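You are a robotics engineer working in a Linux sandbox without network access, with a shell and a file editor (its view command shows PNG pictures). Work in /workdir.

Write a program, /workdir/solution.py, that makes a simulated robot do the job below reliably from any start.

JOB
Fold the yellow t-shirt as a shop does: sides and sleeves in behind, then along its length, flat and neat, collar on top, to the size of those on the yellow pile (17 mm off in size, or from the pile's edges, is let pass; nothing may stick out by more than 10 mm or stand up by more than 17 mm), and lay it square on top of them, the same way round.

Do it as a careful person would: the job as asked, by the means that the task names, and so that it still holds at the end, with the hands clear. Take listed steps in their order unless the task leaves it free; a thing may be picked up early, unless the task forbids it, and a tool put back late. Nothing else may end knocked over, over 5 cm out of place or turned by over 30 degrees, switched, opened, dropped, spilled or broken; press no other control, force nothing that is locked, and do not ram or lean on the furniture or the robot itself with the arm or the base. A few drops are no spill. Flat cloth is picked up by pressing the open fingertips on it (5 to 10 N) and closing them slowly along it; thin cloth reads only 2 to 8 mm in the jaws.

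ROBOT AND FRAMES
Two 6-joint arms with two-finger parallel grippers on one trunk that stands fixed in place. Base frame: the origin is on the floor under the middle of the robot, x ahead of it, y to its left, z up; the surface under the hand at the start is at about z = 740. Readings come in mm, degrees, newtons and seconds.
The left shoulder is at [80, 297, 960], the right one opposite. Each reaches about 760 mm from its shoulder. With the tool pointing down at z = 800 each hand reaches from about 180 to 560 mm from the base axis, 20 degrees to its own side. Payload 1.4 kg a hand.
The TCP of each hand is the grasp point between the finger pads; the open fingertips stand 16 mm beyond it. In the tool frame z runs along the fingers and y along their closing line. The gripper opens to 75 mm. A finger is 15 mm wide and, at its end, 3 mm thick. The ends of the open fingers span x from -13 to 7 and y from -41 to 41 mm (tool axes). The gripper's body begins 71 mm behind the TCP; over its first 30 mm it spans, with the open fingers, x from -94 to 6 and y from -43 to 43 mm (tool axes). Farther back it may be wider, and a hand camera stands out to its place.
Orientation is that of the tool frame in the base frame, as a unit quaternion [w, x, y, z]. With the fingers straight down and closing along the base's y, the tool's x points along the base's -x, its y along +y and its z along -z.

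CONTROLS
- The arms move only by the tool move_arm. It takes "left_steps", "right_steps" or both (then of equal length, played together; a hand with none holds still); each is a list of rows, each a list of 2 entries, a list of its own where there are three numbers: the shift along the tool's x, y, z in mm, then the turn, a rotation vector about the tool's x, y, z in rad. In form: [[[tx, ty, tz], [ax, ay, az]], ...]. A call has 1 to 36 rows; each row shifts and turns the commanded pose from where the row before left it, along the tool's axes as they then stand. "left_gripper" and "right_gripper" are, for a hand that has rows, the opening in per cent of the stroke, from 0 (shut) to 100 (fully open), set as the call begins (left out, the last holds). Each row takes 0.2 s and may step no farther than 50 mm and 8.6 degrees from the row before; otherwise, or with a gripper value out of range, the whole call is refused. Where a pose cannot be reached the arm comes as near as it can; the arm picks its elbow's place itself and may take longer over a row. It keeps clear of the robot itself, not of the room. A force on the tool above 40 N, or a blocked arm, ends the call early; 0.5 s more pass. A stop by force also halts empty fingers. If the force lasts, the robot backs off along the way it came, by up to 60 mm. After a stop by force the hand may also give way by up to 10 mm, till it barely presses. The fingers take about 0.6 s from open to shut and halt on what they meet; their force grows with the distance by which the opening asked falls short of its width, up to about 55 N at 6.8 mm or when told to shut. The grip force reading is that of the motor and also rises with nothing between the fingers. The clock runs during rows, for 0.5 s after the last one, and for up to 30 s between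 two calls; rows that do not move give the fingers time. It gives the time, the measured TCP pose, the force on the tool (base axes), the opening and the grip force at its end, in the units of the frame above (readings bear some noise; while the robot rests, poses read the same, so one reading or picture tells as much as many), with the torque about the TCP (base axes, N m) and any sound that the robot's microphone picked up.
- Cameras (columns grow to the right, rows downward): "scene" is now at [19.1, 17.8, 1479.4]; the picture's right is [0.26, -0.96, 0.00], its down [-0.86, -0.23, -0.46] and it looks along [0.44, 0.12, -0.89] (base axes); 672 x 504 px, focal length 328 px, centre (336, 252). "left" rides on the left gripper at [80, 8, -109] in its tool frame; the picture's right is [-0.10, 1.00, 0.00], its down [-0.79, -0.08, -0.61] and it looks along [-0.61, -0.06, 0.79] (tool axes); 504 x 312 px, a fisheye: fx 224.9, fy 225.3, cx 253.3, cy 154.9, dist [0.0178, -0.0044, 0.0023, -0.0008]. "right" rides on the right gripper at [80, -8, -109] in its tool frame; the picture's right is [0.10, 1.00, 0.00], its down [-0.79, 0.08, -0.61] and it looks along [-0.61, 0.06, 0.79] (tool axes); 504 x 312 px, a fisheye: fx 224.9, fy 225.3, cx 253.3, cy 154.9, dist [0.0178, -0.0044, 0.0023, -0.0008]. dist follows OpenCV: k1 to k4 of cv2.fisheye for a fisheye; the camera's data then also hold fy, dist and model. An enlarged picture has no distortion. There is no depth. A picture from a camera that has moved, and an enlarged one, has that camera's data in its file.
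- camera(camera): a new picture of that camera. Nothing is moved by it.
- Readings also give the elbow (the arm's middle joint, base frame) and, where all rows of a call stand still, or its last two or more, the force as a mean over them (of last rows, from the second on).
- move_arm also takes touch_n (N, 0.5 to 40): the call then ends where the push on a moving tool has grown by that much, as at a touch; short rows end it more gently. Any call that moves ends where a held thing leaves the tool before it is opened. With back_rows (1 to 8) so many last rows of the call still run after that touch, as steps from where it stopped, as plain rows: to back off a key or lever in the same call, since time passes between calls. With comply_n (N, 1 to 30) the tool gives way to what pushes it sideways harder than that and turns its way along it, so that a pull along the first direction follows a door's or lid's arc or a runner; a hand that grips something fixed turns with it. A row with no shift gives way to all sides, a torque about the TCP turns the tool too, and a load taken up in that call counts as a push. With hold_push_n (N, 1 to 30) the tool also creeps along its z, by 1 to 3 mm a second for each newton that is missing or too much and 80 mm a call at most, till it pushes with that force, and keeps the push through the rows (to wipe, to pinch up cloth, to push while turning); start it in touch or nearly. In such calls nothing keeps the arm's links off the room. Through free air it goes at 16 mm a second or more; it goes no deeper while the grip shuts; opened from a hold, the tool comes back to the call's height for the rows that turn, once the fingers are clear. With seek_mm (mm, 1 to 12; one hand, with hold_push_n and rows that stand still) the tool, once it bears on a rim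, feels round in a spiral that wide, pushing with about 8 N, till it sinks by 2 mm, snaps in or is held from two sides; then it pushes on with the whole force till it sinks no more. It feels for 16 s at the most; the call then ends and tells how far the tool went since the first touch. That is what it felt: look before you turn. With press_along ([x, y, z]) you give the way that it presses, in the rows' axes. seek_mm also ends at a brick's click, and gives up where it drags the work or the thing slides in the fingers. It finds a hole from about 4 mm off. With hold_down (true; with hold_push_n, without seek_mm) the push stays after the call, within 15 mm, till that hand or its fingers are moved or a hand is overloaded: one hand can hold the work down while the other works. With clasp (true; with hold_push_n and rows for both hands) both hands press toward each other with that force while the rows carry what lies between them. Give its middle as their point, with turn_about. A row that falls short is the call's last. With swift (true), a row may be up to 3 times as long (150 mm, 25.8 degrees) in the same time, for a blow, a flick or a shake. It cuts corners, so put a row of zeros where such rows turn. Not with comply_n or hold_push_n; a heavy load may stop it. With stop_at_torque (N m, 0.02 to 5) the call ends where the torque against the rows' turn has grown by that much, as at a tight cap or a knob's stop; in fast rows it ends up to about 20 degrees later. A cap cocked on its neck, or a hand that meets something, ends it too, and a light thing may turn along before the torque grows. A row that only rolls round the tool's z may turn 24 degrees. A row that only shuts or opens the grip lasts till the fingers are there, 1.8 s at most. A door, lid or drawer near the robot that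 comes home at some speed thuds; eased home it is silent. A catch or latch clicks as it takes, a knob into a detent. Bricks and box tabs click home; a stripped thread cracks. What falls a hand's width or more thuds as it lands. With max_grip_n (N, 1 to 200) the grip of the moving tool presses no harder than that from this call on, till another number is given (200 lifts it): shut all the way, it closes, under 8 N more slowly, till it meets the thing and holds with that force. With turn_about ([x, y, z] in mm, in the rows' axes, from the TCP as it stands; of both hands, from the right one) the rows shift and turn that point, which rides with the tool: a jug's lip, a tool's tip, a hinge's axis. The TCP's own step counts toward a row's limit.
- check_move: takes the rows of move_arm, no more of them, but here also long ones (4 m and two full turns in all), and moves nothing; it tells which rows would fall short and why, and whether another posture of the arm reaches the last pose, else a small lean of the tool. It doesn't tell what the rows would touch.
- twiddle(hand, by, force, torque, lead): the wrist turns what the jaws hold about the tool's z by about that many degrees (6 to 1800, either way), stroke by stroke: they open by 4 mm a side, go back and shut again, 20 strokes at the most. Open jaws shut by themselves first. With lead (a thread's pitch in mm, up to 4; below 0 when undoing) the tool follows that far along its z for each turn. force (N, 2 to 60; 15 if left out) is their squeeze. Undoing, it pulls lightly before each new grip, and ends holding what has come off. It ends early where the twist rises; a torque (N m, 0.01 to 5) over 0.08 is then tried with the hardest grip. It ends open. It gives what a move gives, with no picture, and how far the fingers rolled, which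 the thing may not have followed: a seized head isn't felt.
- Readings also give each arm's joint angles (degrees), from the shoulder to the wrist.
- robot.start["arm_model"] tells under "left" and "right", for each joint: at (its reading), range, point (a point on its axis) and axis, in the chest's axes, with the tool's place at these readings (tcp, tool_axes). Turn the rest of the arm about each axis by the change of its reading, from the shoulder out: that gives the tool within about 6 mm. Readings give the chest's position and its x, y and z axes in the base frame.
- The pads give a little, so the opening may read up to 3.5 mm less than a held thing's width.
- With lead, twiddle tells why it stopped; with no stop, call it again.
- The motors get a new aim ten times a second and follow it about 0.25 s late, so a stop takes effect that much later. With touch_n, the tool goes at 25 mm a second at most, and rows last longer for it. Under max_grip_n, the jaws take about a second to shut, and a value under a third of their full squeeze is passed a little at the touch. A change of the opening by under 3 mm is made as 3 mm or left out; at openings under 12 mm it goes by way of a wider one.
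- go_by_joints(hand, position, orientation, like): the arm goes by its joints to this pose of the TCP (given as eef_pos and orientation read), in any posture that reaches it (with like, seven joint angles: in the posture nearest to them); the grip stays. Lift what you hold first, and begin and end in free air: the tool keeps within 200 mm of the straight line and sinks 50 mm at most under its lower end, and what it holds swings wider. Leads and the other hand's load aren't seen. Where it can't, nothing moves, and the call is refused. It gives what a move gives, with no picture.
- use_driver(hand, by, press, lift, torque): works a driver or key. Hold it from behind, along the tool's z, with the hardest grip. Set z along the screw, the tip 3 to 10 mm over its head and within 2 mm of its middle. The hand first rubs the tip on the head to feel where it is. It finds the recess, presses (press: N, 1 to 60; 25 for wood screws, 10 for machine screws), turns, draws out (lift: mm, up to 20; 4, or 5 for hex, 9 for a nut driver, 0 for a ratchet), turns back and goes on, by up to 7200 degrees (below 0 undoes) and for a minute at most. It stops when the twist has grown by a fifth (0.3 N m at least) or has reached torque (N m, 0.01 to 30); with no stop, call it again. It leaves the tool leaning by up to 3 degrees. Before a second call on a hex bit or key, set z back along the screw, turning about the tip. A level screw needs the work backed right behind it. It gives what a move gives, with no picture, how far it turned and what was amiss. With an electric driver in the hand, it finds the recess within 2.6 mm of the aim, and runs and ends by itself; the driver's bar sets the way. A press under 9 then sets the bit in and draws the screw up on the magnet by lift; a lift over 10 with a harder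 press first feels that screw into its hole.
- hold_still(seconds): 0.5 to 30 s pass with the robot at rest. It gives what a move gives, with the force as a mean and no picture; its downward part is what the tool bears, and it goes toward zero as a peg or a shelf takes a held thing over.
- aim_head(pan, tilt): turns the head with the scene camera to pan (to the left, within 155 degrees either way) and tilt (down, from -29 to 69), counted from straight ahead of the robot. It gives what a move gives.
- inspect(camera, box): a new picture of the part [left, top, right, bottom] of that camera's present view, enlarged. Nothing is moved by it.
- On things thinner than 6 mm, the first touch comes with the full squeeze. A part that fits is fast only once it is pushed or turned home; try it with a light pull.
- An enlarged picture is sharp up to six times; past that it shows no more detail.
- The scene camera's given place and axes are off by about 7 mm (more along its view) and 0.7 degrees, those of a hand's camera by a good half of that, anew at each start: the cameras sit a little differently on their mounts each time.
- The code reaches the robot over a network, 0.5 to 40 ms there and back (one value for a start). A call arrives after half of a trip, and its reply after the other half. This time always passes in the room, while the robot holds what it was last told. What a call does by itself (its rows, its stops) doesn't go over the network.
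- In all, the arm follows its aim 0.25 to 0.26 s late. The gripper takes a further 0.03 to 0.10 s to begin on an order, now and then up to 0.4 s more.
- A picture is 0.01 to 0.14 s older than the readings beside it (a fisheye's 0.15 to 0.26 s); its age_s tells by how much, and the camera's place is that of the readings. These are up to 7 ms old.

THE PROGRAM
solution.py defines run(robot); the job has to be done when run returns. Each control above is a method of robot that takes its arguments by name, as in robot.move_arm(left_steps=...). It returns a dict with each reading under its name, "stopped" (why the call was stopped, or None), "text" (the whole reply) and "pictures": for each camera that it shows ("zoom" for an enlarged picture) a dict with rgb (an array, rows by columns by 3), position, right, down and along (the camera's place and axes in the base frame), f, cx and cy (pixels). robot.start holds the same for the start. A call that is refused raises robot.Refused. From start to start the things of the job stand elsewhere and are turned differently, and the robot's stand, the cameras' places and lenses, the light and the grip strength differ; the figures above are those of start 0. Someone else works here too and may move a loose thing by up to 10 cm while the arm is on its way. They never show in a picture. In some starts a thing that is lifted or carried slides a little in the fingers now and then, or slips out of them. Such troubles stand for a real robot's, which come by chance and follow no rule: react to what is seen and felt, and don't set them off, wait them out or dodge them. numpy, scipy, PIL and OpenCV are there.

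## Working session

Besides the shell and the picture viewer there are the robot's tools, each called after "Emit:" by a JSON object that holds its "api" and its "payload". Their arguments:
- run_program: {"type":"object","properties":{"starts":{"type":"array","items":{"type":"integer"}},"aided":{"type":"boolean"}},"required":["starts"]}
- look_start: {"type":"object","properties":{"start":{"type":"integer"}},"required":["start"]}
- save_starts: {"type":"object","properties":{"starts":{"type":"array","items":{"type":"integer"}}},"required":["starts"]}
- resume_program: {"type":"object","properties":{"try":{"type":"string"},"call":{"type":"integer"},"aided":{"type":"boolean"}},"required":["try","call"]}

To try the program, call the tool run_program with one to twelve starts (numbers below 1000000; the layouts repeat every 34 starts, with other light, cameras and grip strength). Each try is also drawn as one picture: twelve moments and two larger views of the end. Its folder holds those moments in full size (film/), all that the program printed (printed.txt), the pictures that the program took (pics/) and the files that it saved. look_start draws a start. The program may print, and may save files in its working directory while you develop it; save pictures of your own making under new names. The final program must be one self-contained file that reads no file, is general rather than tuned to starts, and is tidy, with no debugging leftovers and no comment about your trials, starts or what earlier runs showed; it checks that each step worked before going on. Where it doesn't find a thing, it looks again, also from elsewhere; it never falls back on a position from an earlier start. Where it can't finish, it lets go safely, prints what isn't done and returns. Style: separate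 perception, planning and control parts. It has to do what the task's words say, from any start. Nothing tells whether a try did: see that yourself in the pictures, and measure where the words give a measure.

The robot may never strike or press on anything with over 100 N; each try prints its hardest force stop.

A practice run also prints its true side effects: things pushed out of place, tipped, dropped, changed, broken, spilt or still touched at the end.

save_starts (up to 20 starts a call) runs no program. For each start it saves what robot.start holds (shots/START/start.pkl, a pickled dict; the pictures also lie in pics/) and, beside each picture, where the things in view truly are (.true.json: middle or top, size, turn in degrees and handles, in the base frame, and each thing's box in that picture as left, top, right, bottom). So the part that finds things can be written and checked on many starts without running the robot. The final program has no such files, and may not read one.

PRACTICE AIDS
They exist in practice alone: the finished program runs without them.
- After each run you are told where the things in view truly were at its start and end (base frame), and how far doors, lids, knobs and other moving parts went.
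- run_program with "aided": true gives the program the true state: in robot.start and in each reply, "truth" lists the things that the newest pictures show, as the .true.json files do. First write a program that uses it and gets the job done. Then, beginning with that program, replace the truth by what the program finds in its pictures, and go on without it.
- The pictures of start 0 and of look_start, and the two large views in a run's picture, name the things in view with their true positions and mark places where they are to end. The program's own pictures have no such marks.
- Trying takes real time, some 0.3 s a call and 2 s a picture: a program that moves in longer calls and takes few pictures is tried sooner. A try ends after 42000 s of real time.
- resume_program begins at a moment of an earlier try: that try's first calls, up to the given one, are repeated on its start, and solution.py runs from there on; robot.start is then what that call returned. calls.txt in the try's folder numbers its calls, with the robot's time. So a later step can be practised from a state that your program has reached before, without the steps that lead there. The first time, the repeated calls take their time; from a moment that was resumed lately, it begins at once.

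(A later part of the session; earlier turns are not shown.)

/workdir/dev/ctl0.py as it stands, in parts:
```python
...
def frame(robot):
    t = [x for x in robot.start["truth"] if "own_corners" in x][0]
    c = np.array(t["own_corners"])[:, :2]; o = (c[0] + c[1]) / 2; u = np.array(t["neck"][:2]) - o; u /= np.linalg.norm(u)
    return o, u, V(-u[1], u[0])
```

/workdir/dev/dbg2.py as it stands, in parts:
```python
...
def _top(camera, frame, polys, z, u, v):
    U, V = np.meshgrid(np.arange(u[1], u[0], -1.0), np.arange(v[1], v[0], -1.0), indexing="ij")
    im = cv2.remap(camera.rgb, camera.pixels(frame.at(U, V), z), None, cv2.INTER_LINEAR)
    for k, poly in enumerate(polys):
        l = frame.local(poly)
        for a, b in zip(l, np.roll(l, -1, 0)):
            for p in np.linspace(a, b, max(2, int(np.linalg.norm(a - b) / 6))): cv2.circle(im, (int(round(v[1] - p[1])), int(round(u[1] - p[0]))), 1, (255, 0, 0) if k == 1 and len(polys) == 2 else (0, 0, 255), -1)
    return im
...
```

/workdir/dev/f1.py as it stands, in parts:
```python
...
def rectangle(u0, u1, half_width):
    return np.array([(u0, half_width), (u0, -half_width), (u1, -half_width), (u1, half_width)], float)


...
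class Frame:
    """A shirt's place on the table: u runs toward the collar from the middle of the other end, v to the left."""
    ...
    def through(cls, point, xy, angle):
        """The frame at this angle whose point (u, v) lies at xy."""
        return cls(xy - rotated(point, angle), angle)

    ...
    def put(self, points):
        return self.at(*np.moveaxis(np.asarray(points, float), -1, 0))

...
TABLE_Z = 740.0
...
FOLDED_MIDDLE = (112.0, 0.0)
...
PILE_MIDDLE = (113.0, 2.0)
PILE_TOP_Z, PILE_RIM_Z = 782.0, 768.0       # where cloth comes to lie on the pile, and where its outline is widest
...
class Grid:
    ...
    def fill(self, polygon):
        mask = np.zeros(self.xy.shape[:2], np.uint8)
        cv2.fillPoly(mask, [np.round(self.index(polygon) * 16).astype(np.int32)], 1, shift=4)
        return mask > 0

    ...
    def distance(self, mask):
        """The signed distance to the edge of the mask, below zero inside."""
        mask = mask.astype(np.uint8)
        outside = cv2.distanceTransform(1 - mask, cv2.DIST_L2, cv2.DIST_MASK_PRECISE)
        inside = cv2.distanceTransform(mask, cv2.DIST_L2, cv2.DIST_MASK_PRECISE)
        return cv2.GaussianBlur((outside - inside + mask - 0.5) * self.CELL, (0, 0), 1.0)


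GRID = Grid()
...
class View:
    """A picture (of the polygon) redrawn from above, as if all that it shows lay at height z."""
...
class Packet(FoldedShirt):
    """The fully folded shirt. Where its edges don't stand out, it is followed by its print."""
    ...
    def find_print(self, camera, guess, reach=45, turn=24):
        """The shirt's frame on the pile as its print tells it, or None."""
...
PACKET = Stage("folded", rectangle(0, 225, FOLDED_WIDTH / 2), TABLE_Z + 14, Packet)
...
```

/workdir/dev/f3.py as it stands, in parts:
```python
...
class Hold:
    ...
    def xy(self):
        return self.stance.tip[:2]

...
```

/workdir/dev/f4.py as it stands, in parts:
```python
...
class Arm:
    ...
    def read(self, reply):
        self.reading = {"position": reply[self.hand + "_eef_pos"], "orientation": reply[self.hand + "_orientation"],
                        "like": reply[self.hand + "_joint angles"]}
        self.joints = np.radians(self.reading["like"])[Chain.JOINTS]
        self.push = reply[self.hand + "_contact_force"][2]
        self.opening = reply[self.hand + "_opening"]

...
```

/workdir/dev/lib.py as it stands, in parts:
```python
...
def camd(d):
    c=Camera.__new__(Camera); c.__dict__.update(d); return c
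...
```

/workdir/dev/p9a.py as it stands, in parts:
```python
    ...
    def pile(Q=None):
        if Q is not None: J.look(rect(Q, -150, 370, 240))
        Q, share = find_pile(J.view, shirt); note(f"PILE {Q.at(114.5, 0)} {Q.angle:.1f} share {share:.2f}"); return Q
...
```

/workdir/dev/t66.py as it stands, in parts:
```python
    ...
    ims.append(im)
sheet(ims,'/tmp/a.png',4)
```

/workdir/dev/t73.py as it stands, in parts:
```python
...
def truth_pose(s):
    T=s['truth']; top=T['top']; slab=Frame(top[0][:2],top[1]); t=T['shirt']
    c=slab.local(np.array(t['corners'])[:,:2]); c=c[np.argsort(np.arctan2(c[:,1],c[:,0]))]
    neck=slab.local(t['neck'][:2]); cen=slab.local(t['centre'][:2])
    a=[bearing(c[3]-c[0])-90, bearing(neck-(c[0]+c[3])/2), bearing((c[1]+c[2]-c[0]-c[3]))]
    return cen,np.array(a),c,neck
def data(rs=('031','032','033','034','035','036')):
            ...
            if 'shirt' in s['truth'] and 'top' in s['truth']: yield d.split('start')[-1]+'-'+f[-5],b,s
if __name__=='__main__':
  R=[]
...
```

```bash
cd /workdir/dev; cat f4.py
```

```text
# ---------------------------------------------------------------- control

FRICTION = np.radians([0.33, 1.0, 1.15, 1.85, 1.2, 1.5])     # how far each joint trails its command
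STIFFNESS = np.array([80, 80, 80, 10, 10, 10.0])              # N m for each radian that a joint is held back
FINGER_POINT = np.array([5.5, 2.5, 16.0])                     # a shut finger's point as the hand's camera sees it
ROW_MM, ROW_RAD, CALL_ROWS, STROKE = 48.0, np.radians(8.3), 13, 75.0


class Arm:
    """One arm: what it was told, what it reads, and what pictures and touches say about its true place."""

    def __init__(self, start, hand):
        self.hand, self.chain = hand, Chain(start, hand)
        # The errors of the joints (6), of the base's place (2), and of the camera's place (3) and turn (3).
        self.errors, self.seen_at = np.zeros(14), None
        self.doubt = np.diag(np.r_[np.radians([0.9, 1.5, 1.5, 2.2, 1.6, 2.3]), 6, 6, 4, 4, 5, [0.006] * 3] ** 2)
        self.read(start)
        self.goal = Goal(np.zeros(3), 0.0)
        self.halted()

    def read(self, reply):
        self.reading = {"position": reply[self.hand + "_eef_pos"], "orientation": reply[self.hand + "_orientation"],
                        "like": reply[self.hand + "_joint angles"]}
        self.joints = np.radians(self.reading["like"])[Chain.JOINTS]
        self.push = reply[self.hand + "_contact_force"][2]
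        self.opening = reply[self.hand + "_opening"]

    def halted(self):
        """The measured pose has become the commanded one."""
        self.command = np.array(self.reading["position"]), quaternion_matrix(self.reading["orientation"])
        self.lead, self.goal = np.zeros(6), self.stance

    @property
    def q(self):
        """The joints as they truly stand."""
        return self.joints + self.errors[:6]

    @property
    def tip(self):
        return self.chain.tip(self.q)

    @property
    def stance(self):
        return self.chain.goal(self.q, self.goal)

    def is_near(self, q):
        turn = Rot.from_matrix(self.chain.forward(q)[1].T @ self.chain.forward(self.q)[1]).magnitude()
        return np.linalg.norm(self.chain.tip(q) - self.tip) < 18 and turn < np.radians(8)

    def friction(self, q):
        """The friction grows at shoulder and elbow with the reach."""
        beyond = max(np.linalg.norm(self.chain.tip(q)[:2] - self.chain.base) - 200, 0)
        return FRICTION * (1 + beyond * np.array([0, 0.0027, 0.0004, 0, 0, 0]))

    def bend(self, q, load):
        """How far the command must lie beyond this posture for the fingertips to press down with the load."""
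        tcp, tool, points, axes = self.chain.forward(q)
        return cross(axes, tcp + tool @ TIP - points) @ UP * -load / 1000 / STIFFNESS

    def commands(self, postures, load):
        """The joint angles to command so that the joints, for all their friction, pass through these postures."""
        now, lead, commands = self.q, self.lead, []
        for q in postures:
            way, band = q - now, self.friction(q)
            moves = np.abs(way) > np.radians(0.13)
            keeps = (lead * way > 0) & (np.abs(np.abs(lead) / band - 1.1) < 0.5) & (len(postures) <= 4)
            lead = np.where(moves & ~keeps, np.sign(way) * band, lead)
            now = np.where(moves, q, now)
            commands.append(now - self.errors[:6] + lead + self.bend(now, load))
        return commands

    def arrived(self, command, joints, load):
        """A call has ended with this commanded pose, made from these joint angles."""
        band = 1.6 * self.friction(self.q)
        self.command, self.lead = command, np.clip(joints - self.joints - self.bend(self.q, load), -band, band)

    def _true_pose(self, errors):
        return self.chain.forward(self.joints + errors[:6], np.r_[errors[6:8], 0])[:2]

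    def true_camera(self, camera, errors=None):
        """The hand's camera where it truly is, if the arm has these errors."""
        errors = self.errors if errors is None else errors
        (read_tcp, read_tool), (tcp, tool) = self.chain.forward(self.joints)[:2], self._true_pose(errors)
        true = copy.copy(camera)
        true.position = tcp + tool @ (read_tool.T @ (camera.position - read_tcp) + errors[8:11])
        true.axes = tool @ Rot.from_rotvec(errors[11:]).as_matrix() @ read_tool.T @ camera.axes
        return true

    def believe(self, errors, doubt):
        self.errors, self.doubt = errors, (doubt + doubt.T) / 2
        self.chain.shift, self.chain.offsets = np.r_[errors[6:8], 0], errors[:6]

    def _slopes(self, measure):
        steps = np.diag(np.sqrt(np.diag(self.doubt)) * 0.01)
        return np.array([(measure(self.errors + step) - measure(self.errors)) / step.sum() for step in steps]).T

    def _learn(self, measure, seen, noise):
        """A Kalman step, unless what was seen is past belief."""
        slopes, news = self._slopes(measure), seen - measure(self.errors)
        spread = slopes @ self.doubt @ slopes.T + noise ** 2 * np.eye(len(news))
        if news @ np.linalg.solve(spread, news) < 25:
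            gain = self.doubt @ slopes.T @ np.linalg.inv(spread)
            self.believe(self.errors + gain @ news, self.doubt - gain @ slopes @ self.doubt)

    def learn_touch(self, z):
        """The fingertips rest on something at height z."""
        note(f"  {self.hand} touch: off {self.tip[2] - z:.1f}")
        self._learn(lambda errors: self.chain.tip(self.joints + errors[:6])[2:], z, 2.5)

    def learn_fingers(self, camera):
        """How the camera sits on its mount, from where it sees the points of the empty fingers."""
        for side in -1, 1:
            def pixel(errors):
                tcp, tool = self._true_pose(errors)
                point = (FINGER_POINT + (0, self.opening / 2, 0)) * (1, side, 1)
                return self.true_camera(camera, errors).project(tcp + tool @ point)

            seen = fingertip_pixel(camera, pixel(self.errors))
            if seen is not None:
                self._learn(pixel, seen, 1.5)

    def learn_place(self, camera, field, z):
        """Where the arm truly is, from cloth edges that the scene camera has mapped. False if they don't match."""
        if self.seen_at is not None:
            moved = min(np.abs(self.joints - self.seen_at).max() / 0.4, 1.0)
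            self.doubt = self.doubt + np.diag([np.radians(0.08 + 0.25 * moved) ** 2] * 6 + [0] * 8)
        pivot, true = self.tip, self.true_camera(camera)

        def move(errors):
            other = self.true_camera(camera, errors)
            turn = other.axes @ true.axes.T
            return np.r_[other.position - pivot - turn @ (true.position - pivot), Rot.from_matrix(turn).as_rotvec()]

        slopes = self._slopes(move)
        prior = slopes @ self.doubt @ slopes.T
        change, posterior, agree = register(true, field, z, prior, pivot)
        note(f"  {self.hand} sees: change {change[:3]} {np.degrees(change[3:])} share {agree.mean():.2f} n {agree.sum()} surprise {change @ np.linalg.solve(prior, change):.0f}")
        if agree.mean() < 0.15 or agree.sum() < 80 or change @ np.linalg.solve(prior, change) > 70:
            return False
        gain = self.doubt @ slopes.T @ np.linalg.inv(prior)
        self.believe(self.errors + gain @ change, self.doubt - gain @ (prior - posterior) @ gain.T)
        self.seen_at = self.joints
        return True


class Motion:
    """Moves both arms together. Openings (mm) and loads (N) are given as {hand: value}."""

    def __init__(self, robot):
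        self.robot = robot
        self.arms = {hand: Arm(robot.start, hand) for hand in HANDS}
        self.chains = {hand: arm.chain for hand, arm in self.arms.items()}

    def _read(self, reply):
        for arm in self.arms.values():
            arm.read(reply)
        probe(self, t=reply["t"])

    def settle(self, hands):
        """Command the measured pose, so that it is known again what the arms are told."""
        for hand in hands:
            reading = {name: [float(x) for x in value] for name, value in self.arms[hand].reading.items()}
            try:
                self._read(self.robot.go_by_joints(hand=hand, **reading))
            except self.robot.Refused as refusal:
                note(f"  settle refused {refusal}")
                self._read(self.robot.hold_still(seconds=0.5))
            self.arms[hand].halted()

    def _call(self, rows, openings=None, **options):
        """One call with these rows for each hand. False if it was stopped or fell short."""
        options.update({hand + "_steps": steps for hand, steps in rows.items()})
        options.update({hand + "_gripper": 100 * openings[hand] / STROKE for hand in rows if openings})
        try:
            reply = self.robot.move_arm(**options)
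        except self.robot.Refused as refusal:
            self._read(self.robot.hold_still(seconds=0.5))
            self.settle(rows)
            raise Setback(f"a move was refused ({refusal})") from refusal
        self._read(reply)
        if reply["stopped"]:
            note(f"  STOP {reply['stopped']}")
            for arm in self.arms.values():
                arm.halted()
        elif any("hand out of reach" in name for name in reply):
            note(f"  SHORT {[(k[:5], v) for k, v in reply.items() if 'out of reach' in k]}")
            self.settle(rows)
        else:
            return True
        return False

    def _rows(self, commands):
        """Rows of {hand: (step, pose after it, joint angles aimed at)} that pass through the commands."""
        rows, last = [], {hand: self.arms[hand].command for hand in commands}
        for aims in zip(*commands.values()):
            steps = {}
            for hand, joints in zip(commands, aims):
                (place, tool), (tcp, axes) = last[hand], self.chains[hand].forward(joints)[:2]
                steps[hand] = tcp - place, Rot.from_matrix(tool.T @ axes).as_rotvec(), joints
            parts = 1 + int(max(max(np.linalg.norm(shift) / ROW_MM, np.linalg.norm(turn) / ROW_RAD)
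                                for shift, turn, _ in steps.values()))
            for _ in range(parts):
                rows.append({})
                for hand, (shift, turn, joints) in steps.items():
                    place, tool = last[hand]
                    last[hand] = place + shift / parts, tool @ Rot.from_rotvec(turn / parts).as_matrix()
                    rows[-1][hand] = [(tool.T @ shift / parts).tolist(), (turn / parts).tolist()], last[hand], joints
        return rows

    def follow(self, postures, openings=None, rest=0, loads=None):
        """Play lists of true postures, and then rest for so many rows. False if that ended early."""
        loads = loads or dict.fromkeys(postures, 0.0)
        rows = self._rows({hand: self.arms[hand].commands(way + way[-1:] * rest, loads[hand])
                           for hand, way in postures.items()})
        calls = -(-len(rows) // CALL_ROWS)
        for i in range(calls):
            part = rows[i * len(rows) // calls:(i + 1) * len(rows) // calls]
            if not self._call({hand: [row[hand][0] for row in part] for hand in postures}, openings):
                return False
            for hand in postures:
                self.arms[hand].arrived(*part[-1][hand][1:], loads[hand])
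        return True

    def _arrive(self, postures, openings, rest):
        """Follow the postures through free air. False if the arms haven't come to the last ones."""
        if not self.follow(postures, openings, rest):
            return False
        astray = [hand for hand, way in postures.items() if not self.arms[hand].is_near(way[-1])]
        if astray: note(f"  ASTRAY {[(h, self.arms[h].tip - self.chains[h].tip(postures[h][-1])) for h in astray]}")
        self.settle(astray)
        return not astray

    def _goal_rows(self, route, step):
        rows, starts = [], {hand: self.arms[hand].goal for hand in route[0]}
        for ends in route:
            count = max(starts[hand].rows_to(ends[hand], step) for hand in ends)
            rows += [{hand: starts[hand].toward(ends[hand], i / count) for hand in ends} for i in range(1, count + 1)]
            starts = ends
        return rows

    def _postures(self, rows, caution=0):
        postures, now = {hand: [] for hand in rows[0]}, {hand: arm.q for hand, arm in self.arms.items()}
        for row in rows:
            now = solve_both(self.chains, row, now, True, caution)
            for hand in row:
                postures[hand].append(now[hand])
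        return postures

    def _aim_at(self, goals):
        for hand, goal in goals.items():
            self.arms[hand].goal = goal

    def nearest(self, rows):
        """Which of the {hand: goal} the fingertips are nearest to."""
        return np.argmin([sum(np.linalg.norm(goal.tip - self.arms[hand].tip) for hand, goal in row.items()) for row in rows])

    def glide(self, route, step, openings=None, check=lambda: None):
        """Move the fingertips through a list of {hand: goal} in straight lines, at `step` mm a row."""
        rows = self._goal_rows(route, step)
        for caution in range(3):
            arrived = self._arrive(self._postures(rows, caution), openings, 0)
            check()
            if arrived:
                break
            rows = rows[self.nearest(rows):]
        if max(np.linalg.norm(goal.tip - self.arms[hand].tip) for hand, goal in route[-1].items()) > 35:
            raise Setback("an arm didn't get where it should")
        self._aim_at(route[-1])

    def feel(self, goals, step, **options):
        """A straight move that is meant to end in touch, and so may end early."""
        self.follow(self._postures(self._goal_rows([goals], step)), **options)
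        self._aim_at(goals)

    def _swing(self, ends, clear=850.0):
        """Postures that lead by the joints to these, with the fingertips kept high on the way."""
        count, postures = 2, {}
        for hand, end in ends.items():
            poses = [self.chains[hand].forward(q)[:2] for q in np.linspace(self.arms[hand].q, end, 9)]
            for (a, a_axes), (b, b_axes) in zip(poses, poses[1:]):
                rows = max(np.linalg.norm(b - a) / 40, Rot.from_matrix(a_axes.T @ b_axes).magnitude() / 0.125)
                count = max(count, int(np.ceil(8 * rows)))
        for hand, end in ends.items():
            arm, chain, postures[hand] = self.arms[hand], self.chains[hand], []
            for i, q in enumerate(np.linspace(arm.q, end, count + 1)[1:-1], 1):
                goal = chain.goal(q, Goal(arm.tip, 0.0, slack=0.3))
                height = min(clear, arm.tip[2] + 25 * i, chain.tip(end)[2] + 25 * (count - i))
                postures[hand].append(chain.solve(goal.but(UP * max(height - goal.tip[2], 0)), q)[0])
            postures[hand].append(end)
        return postures

    def gap(self, postures):
        return ball_gaps(*(arm.chain.balls(postures.get(hand, arm.q)) for hand, arm in self.arms.items())).min()

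    def _safest_order(self, ends):
        """Both arms together, or one after the other where that keeps them farther apart."""
        def merit(order):
            postures, least = {}, 40.0
            for hands in order:
                for share in np.linspace(0.1, 1, 10):
                    postures.update({hand: (1 - share) * self.arms[hand].q + share * ends[hand] for hand in hands})
                    least = min(least, self.gap(postures))
            return least - 5 * len(order)

        in_turn = [[(hand,), (OTHER[hand],)] for hand in ends if OTHER[hand] in ends]
        return max([[tuple(ends)]] + in_turn, key=merit)

    def travel(self, goals, openings=None, rest=0):
        """Take the empty hands to the goals."""
        for caution in range(3):
            ends = solve_both(self.chains, goals, {hand: arm.q for hand, arm in self.arms.items() if hand not in goals},
                              caution=caution)
            order = self._safest_order({hand: ends[hand] for hand in goals})
            if all(self._arrive(self._swing({hand: ends[hand] for hand in hands}), openings, rest * (hands is order[-1]))
                   for hands in order):
                return self._aim_at(goals)
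        raise Setback("an arm didn't get where it should")

    def bear(self, loads):
        """Press straight down, from where the fingertips rest."""
        for hand, load in loads.items():
            arm = self.arms[hand]
            arm.lead = np.clip(arm.bend(arm.q, load), -arm.friction(arm.q) / 2, arm.friction(arm.q) / 2)
        self.follow({hand: [self.arms[hand].q] for hand in loads}, loads=loads)

    def grip(self, openings, **options):
        """Set the jaws and leave the arms as they are."""
        self._call({hand: [[[0, 0, 0], [0, 0, 0]]] for hand in openings}, openings, **options)


class Hands:
    """Takes cloth up, carries it and lets go of it."""

    LOAD, SQUEEZE = 7.0, 40.0

    def __init__(self, robot):
        self.robot, self.motion = robot, Motion(robot)
        self.arms, self.chains = self.motion.arms, self.motion.chains
        self.way = []      # the goals passed since the cloth was taken up

    def park(self):
        self.motion.travel(PARK)
        self.motion.settle(HANDS)

    def picture(self, hand):
        return Camera(self.robot.camera(camera=hand)["pictures"][hand])

    def hover(self, pinches):
        self.motion.travel({hand: pinch.goal.but(UP * (70 + 10 * pinch.thick)) for hand, pinch in pinches.items()},
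                           {hand: pinch.opening for hand, pinch in pinches.items()}, rest=2)

    def find_bearings(self, hand, field, z):
        """Match what the hand sees with the distance field of the cloth's edge; if need be from higher up.

        Gives the last picture. An arm that finds no match goes by what it has seen elsewhere.
        """
        arm = self.arms[hand]
        for attempt in range(3):
            if attempt:
                self.motion.travel({hand: arm.goal.but(UP * 45, slack=0.5)}, rest=2)
            camera = self.picture(hand)
            arm.learn_fingers(camera)
            if arm.learn_place(camera, field, z):
                break
        if arm.seen_at is None:
            raise Setback("a hand doesn't see the cloth where it should be")
        return arm.true_camera(camera)

    def _press(self, pinches, load):
        """Lower the open fingertips till they touch, and press."""
        goals = {hand: pinch.goal for hand, pinch in pinches.items()}
        for depth in 2, 7, 12, 17:
            self.motion.feel({hand: goal.but(-UP * depth) for hand, goal in goals.items()}, 9.5)
            goals = {hand: goal for hand, goal in goals.items()
                     if self.arms[hand].push < 5 and self.arms[hand].tip[2] < goal.tip[2] - depth + 5}
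            if not goals:
                break
        self.motion.bear(dict.fromkeys(pinches, load))
        weak = [hand for hand in pinches if self.arms[hand].push < 0.8 * self.LOAD]
        if weak:
            self.motion.bear(dict.fromkeys(weak, load))
        state(self.motion, f"press {depth} {weak}", pinches)
        for hand, pinch in pinches.items():
            arm, goal = self.arms[hand], pinch.goal
            if not pinch.thick and abs(arm.tip[2] - goal.tip[2]) < 14:
                arm.learn_touch(max(goal.tip[2] + 1, TABLE_Z + (arm.opening / 2 + 3) * abs(direction(goal.tilt)[1])))
            arm.goal = replace(goal, tip=arm.tip) if pinch.scoop is None else arm.stance

    def _close(self, pinches):
        shut, scoops = dict.fromkeys(pinches, 0.0), [np.linalg.norm(0 if p.scoop is None else p.scoop) for p in pinches.values()]
        if not any(scoops):
            return self.motion.grip(shut, max_grip_n=self.SQUEEZE)
        rows = 3 + any(pinch.thick for pinch in pinches.values())
        self.motion.feel({hand: self.arms[hand].goal.but(pinch.scoop) for hand, pinch in pinches.items()}, max(scoops) / rows,
                         openings=shut, rest=7 - rows, loads=dict.fromkeys(pinches, self.LOAD))

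    def pinch(self, pinches):
        """Take the cloth up from over the goals, trying again where a hand misses it. Gives {hand: hold}."""
        holds = {}
        for attempt in range(2 if any(pinch.thick for pinch in pinches.values()) else 4):
            self.motion.glide([{hand: pinch.goal.but(UP * (26 + 10 * pinch.thick)) for hand, pinch in pinches.items()}], 15,
                              {hand: pinch.opening for hand, pinch in pinches.items()})
            self._press(pinches, self.LOAD + attempt)
            peek(self, pinches)
            self._close(pinches)
            peek(self, pinches)
            note("  landed " + str({h: ((self.arms[h].tip - p.goal.tip).round(1), self.arms[h].opening, self.arms[h].push) for h, p in pinches.items()}))
            holds.update({hand: Hold(pinch, self.arms[hand].stance) for hand, pinch in pinches.items()
                          if pinch.least < self.arms[hand].opening < THICKEST})
            pinches = {hand: pinch.again() for hand, pinch in pinches.items() if hand not in holds}
            if not pinches:
                self.way = [{hand: self.arms[hand].goal for hand in holds}]
                return holds
            note("  MISSED " + str(list(pinches)))
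            self.motion.grip(dict.fromkeys(pinches, 26.0))
            self.motion.glide([{hand: pinch.goal.but(UP * 48 + pinch.clear) for hand, pinch in pinches.items()}], 20)
        raise Setback("the cloth can't be taken up")

    def _check_hold(self):
        if any(self.arms[hand].opening < THINNEST for hand in self.way[0]):
            raise Setback("the cloth has slipped out of the fingers")

    def carry(self, route, step):
        self.way += route
        self.motion.glide(route, step, check=self._check_hold)

    def release(self, away, openings=None):
        """Open the jaws, and leave by a list of {hand: shift from here}."""
        state(self.motion, "laid", away[0])
        self.way = []
        self.motion.grip(openings or dict.fromkeys(away[0], 40.0))
        self.motion.glide([{hand: self.arms[hand].goal.but(shift, slack=0.5) for hand, shift in row.items()} for row in away], 19)

    def put_back(self):
        """Let go of whatever is held: what hangs from two hands is first taken back the way it came."""
        way, self.way = self.way, []
        held = [hand for hand, arm in self.arms.items() if arm.opening < THICKEST]
        if way and len(way[0]) > 1 and max(arm.tip[2] for arm in self.arms.values()) > TABLE_Z + 70:
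            back = way[self.motion.nearest(way)::-1]
            self.motion.glide(back[:-1] + [{hand: goal.but(UP * 15) for hand, goal in way[0].items()}], 25)
        if held:
            self.release([dict.fromkeys(held, UP * 70)])


class Overlook:
    """Looks down on the pile with the right hand's camera, always from one place, so that its errors cancel."""

    def __init__(self, hands, mapped, packet):
        """`mapped` is the pile's frame as the scene camera has it."""
        self.hands, self.arm, self.mapped = hands, hands.arms["right"], mapped
        self.goal = plan_overlook(mapped, self.arm.chain)
        self._go()
        field = GRID.distance(GRID.fill(mapped.put(PILE_OUTLINE)))
        self.camera = self.latest = hands.find_bearings("right", field, PILE_RIM_Z)
        self.goal, self.bearings = self.arm.goal, (self.arm.errors, self.arm.doubt)
        view = View(self.camera, PILE_RIM_Z)
        self.bare = GRID.distance(view.cloth & GRID.fill(mapped.put(rectangle(-25, 255, 120))))
        self.pile = find_pile(view, packet.frame.put(PACKET.outline)) or mapped
        shot("bare", self.camera, mapped=mapped, pile=self.pile, packet=packet)

    def _go(self):
        self.hands.motion.travel({"right": self.goal}, {"right": STROKE}, rest=2)

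    def recall(self):
        """Go by the errors that the arm has over the pile."""
        self.arm.believe(*self.bearings)

    def find(self, packet, guess):
        """The frame of the folded shirt on the pile, or None."""
        self.recall()
        self._go()
        self.latest = steadied(self.arm.true_camera(self.hands.picture("right")), self.camera, self.pile)
        found = packet.find_on_pile(self.latest, self.bare, guess)
        shot("survey", self.latest, guess=guess, found=found, pile=self.pile, packet=packet)
        return found

    def overhang(self):
        """The area of cloth that the latest look showed well beyond the pile's edges."""
        edges = self.pile.put(rectangle(-FOLDED_LENGTH / 2, FOLDED_LENGTH / 2, FOLDED_WIDTH / 2) + PILE_MIDDLE)
        cloth = View(self.latest, PILE_TOP_Z).patch(edges)
        return GRID.area(cloth & (GRID.distance(GRID.fill(edges)) > 20))
```

```bash
cd /workdir/dev; cat lib.py; cat dbg2.py; python3 t73.py | tail -150
```

```text
import sys,os,glob,json,re,pickle
os.makedirs('/tmp/work',exist_ok=True); os.chdir('/tmp/work'); open('log.txt','w')
for _f in ('f1','f2','f3','f4','f5','dbg2'): exec(compile(open(f'/workdir/dev/{_f}.py').read(),_f+'.py','exec'))
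sys.path.insert(0,'/workdir/dev')
from viz import sheet, load
def cam(f): return Camera(load(f))
def camd(d):
    c=Camera.__new__(Camera); c.__dict__.update(d); return c
def runs(run): return sorted(glob.glob(f'/workdir/runs/{run}_start*'),key=lambda p:int(p.split('start')[-1].split('_')[0]))
piles={11:(409,-442,-17),24:(532,-420,-20)}
for _s in range(34):
    _t=[x for x in json.load(open(f'/workdir/shots/{_s}/pics/000_scene.true.json'))['things'] if 'folded' in x['name']]
    if _t: _t=max(_t,key=lambda x:x['centre'][2]); piles[_s]=(*_t['centre'][:2],_t['yaw']+90)


import os, time, pickle, json
_T0 = time.time()
START = int(os.getcwd().split("start")[-1].split("_")[0]) if "start" in os.path.basename(os.getcwd()) else 0
VAR = START // 34
np.set_printoptions(precision=1, suppress=True, linewidth=170, legacy="1.25")
_count, _hard, _truth = {}, {}, {}
def _next(name):
    _count[name] = _count.get(name, 0) + 1
    return _count[name]
def note(text):
    with open("log.txt", "a") as f:
        if _hard: f.write("  hard " + " ".join(f"{h} {v[0]:.0f} at {v[1]} q {v[2]}" for h, v in _hard.items()) + "\n"); _hard.clear()
        f.write(text + "\n")
def hard(cost, hand, goal, q):
    if cost > max(15, _hard.get(hand, (0,))[0]): _hard[hand] = cost, goal.tip.round(), np.degrees(q).round()
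def probe(thing, **values): thing.probe = {k: np.round(v, 1) for k, v in values.items()}
def state(m, tag, hands=("left", "right")):
    s = f"[{tag}] t={m.probe['t']:.1f} real={time.time()-_T0:.0f} gap={m.gap({}):.0f}"
    for h in hands:
        a = m.arms[h]; g = a.stance
        s += f"\n    {h[0]} tip={a.tip.round(1)} e={(a.tip-a.goal.tip).round(1)} h/l/t={g.heading:.0f}/{g.lean:.0f}/{g.tilt:.0f} F={a.push} o={a.opening}"
    note(s)
def peek(hands, pinches):
    for h, p in pinches.items():
        if p.thick and not os.environ.get("FAKE"): hands.robot.inspect(camera=h, box=[132, 80, 372, 260])
def _top(camera, frame, polys, z, u, v):
    U, V = np.meshgrid(np.arange(u[1], u[0], -1.0), np.arange(v[1], v[0], -1.0), indexing="ij")
    im = cv2.remap(camera.rgb, camera.pixels(frame.at(U, V), z), None, cv2.INTER_LINEAR)
    for k, poly in enumerate(polys):
        l = frame.local(poly)
        for a, b in zip(l, np.roll(l, -1, 0)):
            for p in np.linspace(a, b, max(2, int(np.linalg.norm(a - b) / 6))): cv2.circle(im, (int(round(v[1] - p[1])), int(round(u[1] - p[0]))), 1, (255, 0, 0) if k == 1 and len(polys) == 2 else (0, 0, 255), -1)
    return im
def keep(name, view, frame, polys=(), z=745, u=(-60, 500), v=(-280, 280)):
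    name = {"folded on one side": "flap", "folded on both sides": "strip", "folded": "packet"}.get(name, name)
    cv2.imwrite(f"top_{name}{_next(name)}.png", _top(view.camera, frame, polys, z, u, v)[..., ::-1])
def shot(name, camera, **things):
    name += str(_next(name)); pile, packet = things["pile"], things["packet"]
    data = {k: v and (v.origin, v.angle) for k, v in things.items() if k != "packet"}
    data.update(camera=dict(camera.__dict__), truth=dict(_truth), packet=dict(camera=dict(packet.view.camera.__dict__), mask=np.packbits(packet.mask), frame=(packet.frame.origin, packet.frame.angle)))
    pickle.dump(data, open(name + ".pkl", "wb"))
    polys = [pile.put(PILE_OUTLINE)] + ([things["found"].put(packet.rim[::4, :2])] if things.get("found") else [])
    cv2.imwrite(f"top_{name}.png", _top(camera, pile, polys, PILE_RIM_Z if "bare" in name else PILE_TOP_Z + 12, (-60, 280), (-150, 150))[..., ::-1])
class Spy:
    def __init__(self, robot): self._robot, self.start, self.Refused = robot, robot.start, robot.Refused
    def __getattr__(self, name):
        call = getattr(self._robot, name)
        if name not in ("inspect", "camera"): return call
        def spied(**k):
            r = call(**k)
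            for t in r.get("truth", []):
                if "own_corners" in t:
                    if t != _truth.get("shirt") and (k["camera"] == "scene" or name == "camera"): note(f"  TRUTH top {t['top_z']} centre {t['centre']} corners {t['corners']} neck {t.get('neck')} own {t['own_corners']}".replace(".0", ""))
                    _truth["shirt"] = t
                elif "folded" in t["name"]:
                    key = "top" if t["centre"][2] > 762 else "bottom"; now = (t["centre"], t["yaw"] + 90, t["tilt"])
                    if now != _truth.get(key): note(f"  SLAB {key} {now}".replace(".0", ""))
                    _truth[key] = now
            return r
        return spied
1430-1 [-25.9   5.3] [-0.9 -5.9 -4. ] | [ 2.9 -8. ] 2.5
1430-2 [-19.2  12. ] [-5.4 -7.8 -8.4] | [ 4.9 -3. ] 3.7
1430-3 [-13.1  -1. ] [ -4.5 -10.4  -5.3] | [ 7.4 -6.1] 1.8
1430-4 [-8.8  7.2] [-3.4 -6.5 -2.6] | [ 4.2 -1.1] 2.2
1481-1 [-17.7  12.1] [-4.5 -5.4 -7.2] | [  2.3 -10.3] 3.5
1481-2 [-15.5   9.9] [-4.1 -5.  -6.9] | [ 3.7 -5.7] 4.2
1516-1 [-16.1   1.6] [ 1.4 -2.6 -2.1] | [ 6.2 -0.2] 4.7
1554-1 [-13.7   8. ] [ 1.7  0.7 -0. ] | [ 6.  -4.8] 0.9
1594-1 [-18.3   4.6] [ 2.8 -4.7 -3.8] | [10.4 -5.3] 3.2
1630-1 [-14.1  -1. ] [ 7.   4.5 -0.6] | [ 3.2 -0. ] -6.6
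1658-1 [-14.1   9.7] [-5.3 -5.9 -5.5] | [11.7 -8.8] 1.2
1676-1 [-11.6  15.9] [-3.1 -5.2 -1.7] | [  6.8 -12.2] -7.6
1676-2 [-17.1  -1.7] [6.9 1.6 5.3] | [ 6.9 -2.2] 3.9
1676-3 [-20.1   9.3] [-0.9 -2.2  1. ] | [ 7.1 -6.6] 3.3
1712-1 [-12.4  13.6] [-3.  -4.3 -1.8] | [ -0.4 -14.1] -1.0
1762-1 [-8.   0.8] [-0.9 -1.1  1.5] | [10.8 -1.7] 1.9
1777-1 [-16.3  14.7] [ 0.1 -1.1 -0. ] | [12.3 -7.5] 2.4
1777-2 [-14.   11.2] [ 0.9 -2.3 -1.3] | [10.1 -5.9] 1.6
1829-1 [-11.  14.] [-3.1 -6.4 -1.7] | [ 7.1 -6.6] 1.5
1829-2 [-11.  10.] [-2.2 -5.9 -3. ] | [ 7.7 -8. ] 1.8
1837-1 [-2.9  8.1] [ 1.2  0.5 -0.1] | [ 6.9 -8.8] -1.1
1873-1 [-12.2   8.3] [ 0.1 -8.4 -2.8] | [13.4 -1.5] 4.8
1908-1 [-3.4  6.2] [ 1.4 -1.4 -3.5] | [ 9.7 -6.1] 6.0
1908-2 [-3.6  2.1] [ 0.8 -4.9 -6.5] | [6.8 2.8] 4.9
1944-1 [-8.  2.] [-2.6 -4.1 -3.6] | [11.  -6.6] 1.9
1980-1 [-13.   6.] [ 1.3 -2.9 -0.7] | [ 1.6 -8.2] 6.1
1980-2 [-15.  13.] [-0.7 -4.5 -2.5] | [ 0.3 -5.2] 2.0
2017-1 [-10.   15.8] [ 1.4 -0.8 -5.4] | [ 7.1 -7.7] 0.9
2053-1 [-16.3   9.4] [-2.5  5.2 -3. ] | [ 3.1 -1.9] -1.0
2089-1 [-4.7 -1.6] [-4.7 -6.1 -0.3] | [1.6 4.3] 10.7
2089-2 [ -1.5 -11.1] [ -6.3 -13.2  -0.3] | [ 37.4 -25.9] 11.1
2089-3 [-34.   24.7] [-0.1 -1.5 -2. ] | [ 4.2 -6. ] -4.0
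2089-4 [-25.1  13.4] [ 0.4 -6.  -6.6] | [ 23.7 -22.6] -1.4
2126-1 [-2.8 17.2] [-2.5  1.7 -1.4] | [ 3.5 -0.2] 2.5
2126-2 [0.3 3. ] [-2.3 -0.9 -3.8] | [ 5.9 -2.7] 3.3
2163-1 [-2.8 19.4] [0.4 2.5 5.1] | [  7.4 -15.9] -0.8
2198-1 [-5.4 12.3] [-7.1 -9.1 -7.2] | [12.2 -0.3] 6.4
2198-2 [-13.9   1.7] [ -6.4 -10.   -7.5] | [ 6.8 -1.1] 4.4
2233-1 [-6.8  5.2] [ 1.2 -3.  -3.1] | [ 3.9 -3.4] 4.4
2244-1 [-12.9   2.6] [-1.6 -4.3 -4.6] | [13.6 -2. ] -0.8
2246-1 [-8.2 13.5] [-3.4 -2.4 -1.5] | [ 8.9 -4.6] -2.1
2246-2 [-15.4   4.6] [0.2 0.  0.6] | [ 7. -4.] -3.5
2259-1 [-7.9  4.7] [-4.4 -0.2  1.3] | [ 3.1 -4.2] 1.8
2264-1 [-27.5  36.4] [ 1.5 -6.1 -5.5] | [ 22.9 -42.2] 9.6
2265-1 [-10.8  12. ] [ 0.5 -1.  -0.9] | [ 11.4 -11.3] 0.3
2268-1 [-5.5  7.4] [2.  1.3 0.7] | [ 7.5 -4.2] -0.8
2269-1 [-11.4   0.2] [ 0.9 -4.6  0.8] | [13.8 -3.2] 0.7
2273-1 [-10.2   4.6] [-1.5  1.2  1.1] | [15.4 -0.5] 2.3
2274-1 [-1.   2.8] [ 1.7 -1.5  0.6] | [8.6 1.6] -3.2
2275-1 [-10.2  -9.5] [-2.4  0.2 -2.3] | [ 6.4 -6.9] 3.7
2275-2 [-12.5  -2.8] [-2.7  1.  -1.4] | [ 5.6 -8.7] -1.6
2275-3 [-12.5   1.7] [-0.7  4.4  0.8] | [ 5.5 -6.3] -0.4
2276-1 [-8.9 -6.8] [-5.4 -9.4 -5.4] | [6.6 5.4] 2.9
2277-1 [-8.3  4. ] [-7.4 -2.9 -4.5] | [ 7.2 -1.3] 6.0
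2279-1 [-11.1  -4.8] [3.2 3.4 1.7] | [11.3  2.4] 0.2
2283-1 [-9.4 12.7] [-3.7 -1.5 -3.5] | [12.7 -4.5] 4.3
2289-1 [-7.8  9.2] [-3.4 -7.9 -5.6] | [ 5.5 -5.6] 1.5
2293-1 [-2.5 -4.4] [ 1.  -0.2  1.2] | [ 2.9 -7.1] -2.0
2298-2 [-31.4  44.1] [22.2  7.1 19.1] | [ 13.9 -16.3] -3.1
2298-3 [-26.  29.] [14.8 -7.2 14.9] | [ 18.7 -32.9] -7.6
2310-1 [-25.2  41.7] [17.9 19.9 16.8] | [-0.2  2.7] 1.8
2310-2 [-13.5   1.2] [-2.3 -0.2  0.7] | [ 8.6 -3.3] -2.3
2332-2 [-15.5  40.5] [13.6 -7.6 16.1] | [ 16.9 -38.4] -13.8
2342-2 [-21.5  24.1] [ 6.4 -0.6  9.9] | [ 14.  -15.5] -10.7
2342-3 [-26.1  16.1] [13.5  5.1  8.6] | [ 11.1 -37.8] -30.2
2342-4 [-23.3  31.9] [20.9 16.6 19.2] | [ 21.2 -13.2] -16.8
2342-5 [-21.   28.5] [22.1 15.9 14.1] | [13.1 -2.8] 3.8
2344-2 [-10.1   9.1] [9.  7.2 4.5] | [12.2 -3.9] -5.4
2351-1 [-12.3   5.5] [2.4 0.6 0.5] | [13.6 -5.2] -2.0
2359-1 [-9.3  8.7] [-3.3 -4.2 -6.5] | [13.  -7.9] 3.8
2363-1 [-14.  12.] [ 2.5 -2.3  1.7] | [  8.8 -11.3] -2.1
2366-1 [-22.6  43.3] [13.3 15.4 15.6] | [-4.4 -8.9] 3.8
2366-2 [-9.8 14.8] [-2.6 -2.7 -3.8] | [  5.2 -10.3] -4.8
2366-3 [-13.1   8.6] [1.  0.8 0.1] | [ 1.7 -9.3] -4.0
2370-1 [-25.2  28. ] [12.6 10.1 10.4] | [ 4.6 -4.8] 7.2
2370-2 [-6.9 10. ] [9.5 4.3 5.6] | [8.  0.4] 6.3
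2370-3 [-6.6  4.7] [ 7.1 -1.   4.1] | [ 8.  -1.1] 9.8
2370-4 [-4.9  1. ] [ 4.8 -2.9  3.7] | [ 9.4 -2.5] 10.8
2370-5 [-6.6  4.7] [ 2.1 -2.1  3.3] | [ 4.7 -0.4] 7.2
2373-1 [-14.  18.] [-2.5 -4.8 -1.3] | [ 8.2 -4.3] 0.3
2373-2 [-9. 10.] [ 0.6 -3.5 -0.3] | [ 9.6 -4.9] -1.0
2376-1 [-15.   26.5] [15.1 14.5 13. ] | [ 5.8 -4. ] 2.3
2376-2 [-12.9   9.1] [2.7 2.6 0.9] | [ 8.3 -4.3] 0.3
2378-1 [-25.   26.4] [14.2 10.4 10.2] | [  6.5 -10. ] -5.7
2378-2 [-20.   17.2] [10.7  5.6  5.6] | [ 4.  -8.9] -8.9
2400-1 [-28.1  39.8] [18.8 20.4 20.3] | [ 5.4 -9.3] -5.5
2400-2 [-28.1  39.8] [18.8 19.3 18.5] | [  9.2 -22.4] -17.7
2400-3 [-28.1  39.8] [18.9 19.8 18.7] | [ 13.6 -24.2] -17.1
2400-4 [-26.3  36.4] [17.3 17.1 16.6] | [ 16.4 -18.4] -17.0
2400-5 [-26.   31.3] [17.9 17.3 16.9] | [ 7.8 -6.6] -7.3
2404-1 [-25.1  32.4] [14.6 10.9 13.3] | [0.6 0.2] 3.4
2404-2 [-17.8  21.5] [ 7.9 -0.5  4.1] | [  9.9 -10.3] -2.3
2410-1 [-23.5  36. ] [12.1  9.7 11.4] | [ 0.8 -1.9] 7.2
2410-2 [-17.9  10.3] [-0.9 -9.9 -6.4] | [ 8.7 -6.8] 1.4
2412-1 [-21.4  38.4] [13.3 14.8 13.3] | [ 3.3 -3.1] 3.5
2412-2 [-1.9  8.8] [-0.8 -0.8  2. ] | [17.  -4.2] -0.1
2412-3 [-13.    3.4] [-2.2 -2.   0.5] | [13.7 -0.7] 2.5
2434-1 [-3.7 -5.2] [ 8.  11.  12.6] | [ 6.4 -3.4] 1.0
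2434-2 [-6.  -0.7] [ 9.5 10.9 12.5] | [ 5.7 -4.8] -1.8
2434-3 [-8.1  2.9] [6.3 9.1 9.5] | [ 6.8 -3.9] 0.6
2434-4 [-13.6   0.3] [5.2 7.8 9.2] | [ 2.6 -3.1] -0.2
2438-1 [-13.8   1.3] [12.8 17.1 12.8] | [-0.7 -2.6] 0.2
2438-2 [-14.1   6.6] [ 7.  14.   9.6] | [ 0.2 -4. ] 0.2
2438-3 [-13.4   0.4] [ 6.5 11.3  6.9] | [-0.2 -3.8] -0.4
2438-4 [-11.8   8.8] [-2.   5.   0.6] | [ 3.8 -3. ] 1.4
2438-5 [-16.4   6.7] [-1.4  3.9 -0.3] | [ 4.4 -1.3] 1.8
2444-1 [-14.9  -0.3] [13.8 15.5 13.9] | [ 0.6 -4.2] -0.1
2444-2 [-15.9   7.8] [ 6.5 11.7 10.3] | [-1.1 -8.2] -0.4
2444-3 [-15.7   4.7] [ 9.5 10.4  9.3] | [-0.8 -5.7] -0.4
2444-4 [-16.1  14.2] [1.1 4.8 3.8] | [-3.6  0.3] 8.4
2444-5 [-15.4  -1.6] [-4.3 -8.  -3.2] | [ 4.7 -5.6] -1.2
2444-6 [-19.5  -2.1] [-6.4 -9.1  1. ] | [  1.6 -10.4] -8.7
2450-1 [-6.9 21. ] [-3.6 -1.3  1.9] | [11.5 -0.3] 2.2
2450-2 [-13.2   8.2] [-4.4 -3.9  0.1] | [ 7.9 -1.8] -2.6
2450-3 [-20.8   5.5] [-5.9 -5.9 -2.7] | [4.5 1.1] -1.6
2468-1 [  0.4 -19.7] [17.6 17.6 19.7] | [ -7.3 -19.1] -0.8
2468-2 [-10.9   9.2] [-1.7  3.3  4.7] | [ -1.  -11.6] -8.7
2468-3 [-15.    6.2] [-1.7  1.9  3.3] | [  0.9 -10.7] -8.2
2472-1 [-23.9 -41. ] [20.7 16.9 15.3] | [-4.8 -9.5] 4.0
2472-2 [-1.4 -1.8] [12.4 18.7 14. ] | [ 0.9 -3.6] -0.4
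2472-3 [-1.3  2.7] [ 8.3 15.7 13.6] | [ 1.6 -5.6] -1.7
2472-4 [0.2 8.9] [ 4.4 12.   9.9] | [ 5.  -8.7] 0.8
2472-5 [ 0.5 17.9] [-0.7  7.2  4.7] | [ 5.1 -9.4] 3.1
2472-6 [-4.  15.8] [-3.   5.2  3. ] | [ 8.5 -8.3] 3.0
2478-1 [-12.5 -18.4] [10.   3.6  8.8] | [ 3.1 -5.3] -0.9
2478-2 [-10.3  -3.8] [ 0.8 -2.2  3.6] | [ 5.8 -5.8] -0.1
2478-3 [-14.9  -8.6] [ 2.  -2.4  3.3] | [ 1.2 -4.6] -0.7
2480-1 [-18.6  -4. ] [5.6 3.8 3.4] | [-0.2  1.1] 0.5
2480-2 [-15.5   0.8] [2.4 3.9 2.1] | [4.1 0.7] 2.9
2480-3 [-21.7  -3.6] [3.  2.8 1.8] | [-4.9  0.5] 0.5
2506-1 [-12.7  -5.9] [12.6 12.  13.2] | [ 1.5 -3.5] -0.7
2506-2 [-12.    2.1] [5.1 7.1 6.1] | [ 5.4 -4.9] -0.8
2512-1 [-21.5  -0.1] [6.4 5.7 5.8] | [-0.8 -7. ] -1.6
2512-2 [-15.1   7.9] [0.4 1.9 0.7] | [  0.8 -11.4] -2.0
2512-3 [-21.6   5.3] [2.1 1.5 0.8] | [-1.3 -8.3] -4.0
2540-1 [-12.5 -32.3] [15.5 11.2 11.7] | [  1.5 -10.7] 4.3
2540-2 [-18.1  -8.5] [-4.6 -0.  -0.7] | [10.2 -6.1] -3.2
2540-3 [-15.2   1.8] [-0.3  5.6  4. ] | [10.9 -4.7] -0.9
2540-4 [-19.2   1. ] [-0.1  4.4  2.8] | [12.3 -1. ] -0.4
2546-1 [-15.4 -16.2] [11.9 12.8 12.9] | [ 6.8 -4.6] -0.8
2546-2 [-16.4  -1.7] [0.2 4.  4.4] | [ 6.7 -5.3] -0.3
2546-3 [-21.1  -3.4] [0.6 3.  2. ] | [ 5.5 -7.9] -1.6
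142 [ 6.7 -6.7 -0.5  0.6 -0.5 -0.2] [6.  7.5 6.2 6.1 6.2 5.7]
```

```bash
cd /workdir/dev; cat > t74.py <<'EOF'
exec(open('/workdir/dev/t73.py').read().split("if __name__")[0])
def mkpacket(s):
    p=s['packet']; view=View(camd(p['camera']),PACKET.z); mask=np.unpackbits(p['mask'])[:GRID.xy[...,0].size].reshape(GRID.xy.shape[:2])>0
    return Packet(PACKET,view,mask,Frame(*p['frame']))
def mkbare(b):
    view=View(camd(b['camera']),PILE_RIM_Z); mapped=Frame(*b['mapped'])
    return GRID.distance(view.cloth & GRID.fill(mapped.put(rectangle(-25,255,120))))
def truth_frame(s):
    cen,a,c,neck=truth_pose(s); pile=Frame(*s['pile'])
    return Frame.through(FOLDED_MIDDLE,pile.put(cen+(7,-5)+PILE_MIDDLE),pile.angle+a.mean())
if __name__=='__main__':
    want=sys.argv[1].split(','); ims=[]
    D={n:(b,s) for n,b,s in data() if n in want}
    for n in want:
        b,s=D[n]; P=mkpacket(s); c=camd(s['camera']); pile=Frame(*s['pile'])
        pr=P.find_print(c,Frame(*s['guess'])); f=Frame(*s['found']); t=truth_frame(s)
        im=_top(c,pile,[t.put(P.rim[::4,:2]),f.put(P.rim[::4,:2])],PILE_TOP_Z+14,(-50,270),(-140,140)).copy()
        cv2.putText(im,f"{n} t{t.angle-pile.angle:.0f} p{pr.angle-pile.angle:.0f} f{f.angle-pile.angle:.0f} g{s['guess'][1]-pile.angle:.0f}",(3,14),0,0.5,(255,255,255),1)
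        im2=_top(P.view.camera,P.frame,[P.frame.put(P.rim[::4,:2])],TABLE_Z+16,(-50,270),(-140,140))
        ims.append(np.vstack([im,im2]))
    rows=[np.hstack(ims[i:i+6]+[ims[0]*0]*(6-len(ims[i:i+6]))) for i in range(0,len(ims),6)]
    cv2.imwrite('/tmp/a.png',np.vstack(rows)[...,::-1])
EOF
python3 t74.py 2444-4,2444-6,2468-2,2370-4,1630-1,1676-1,2089-1,1980-1,2198-1,1908-1,2277-1,2366-2
```

```text
(no output)
```

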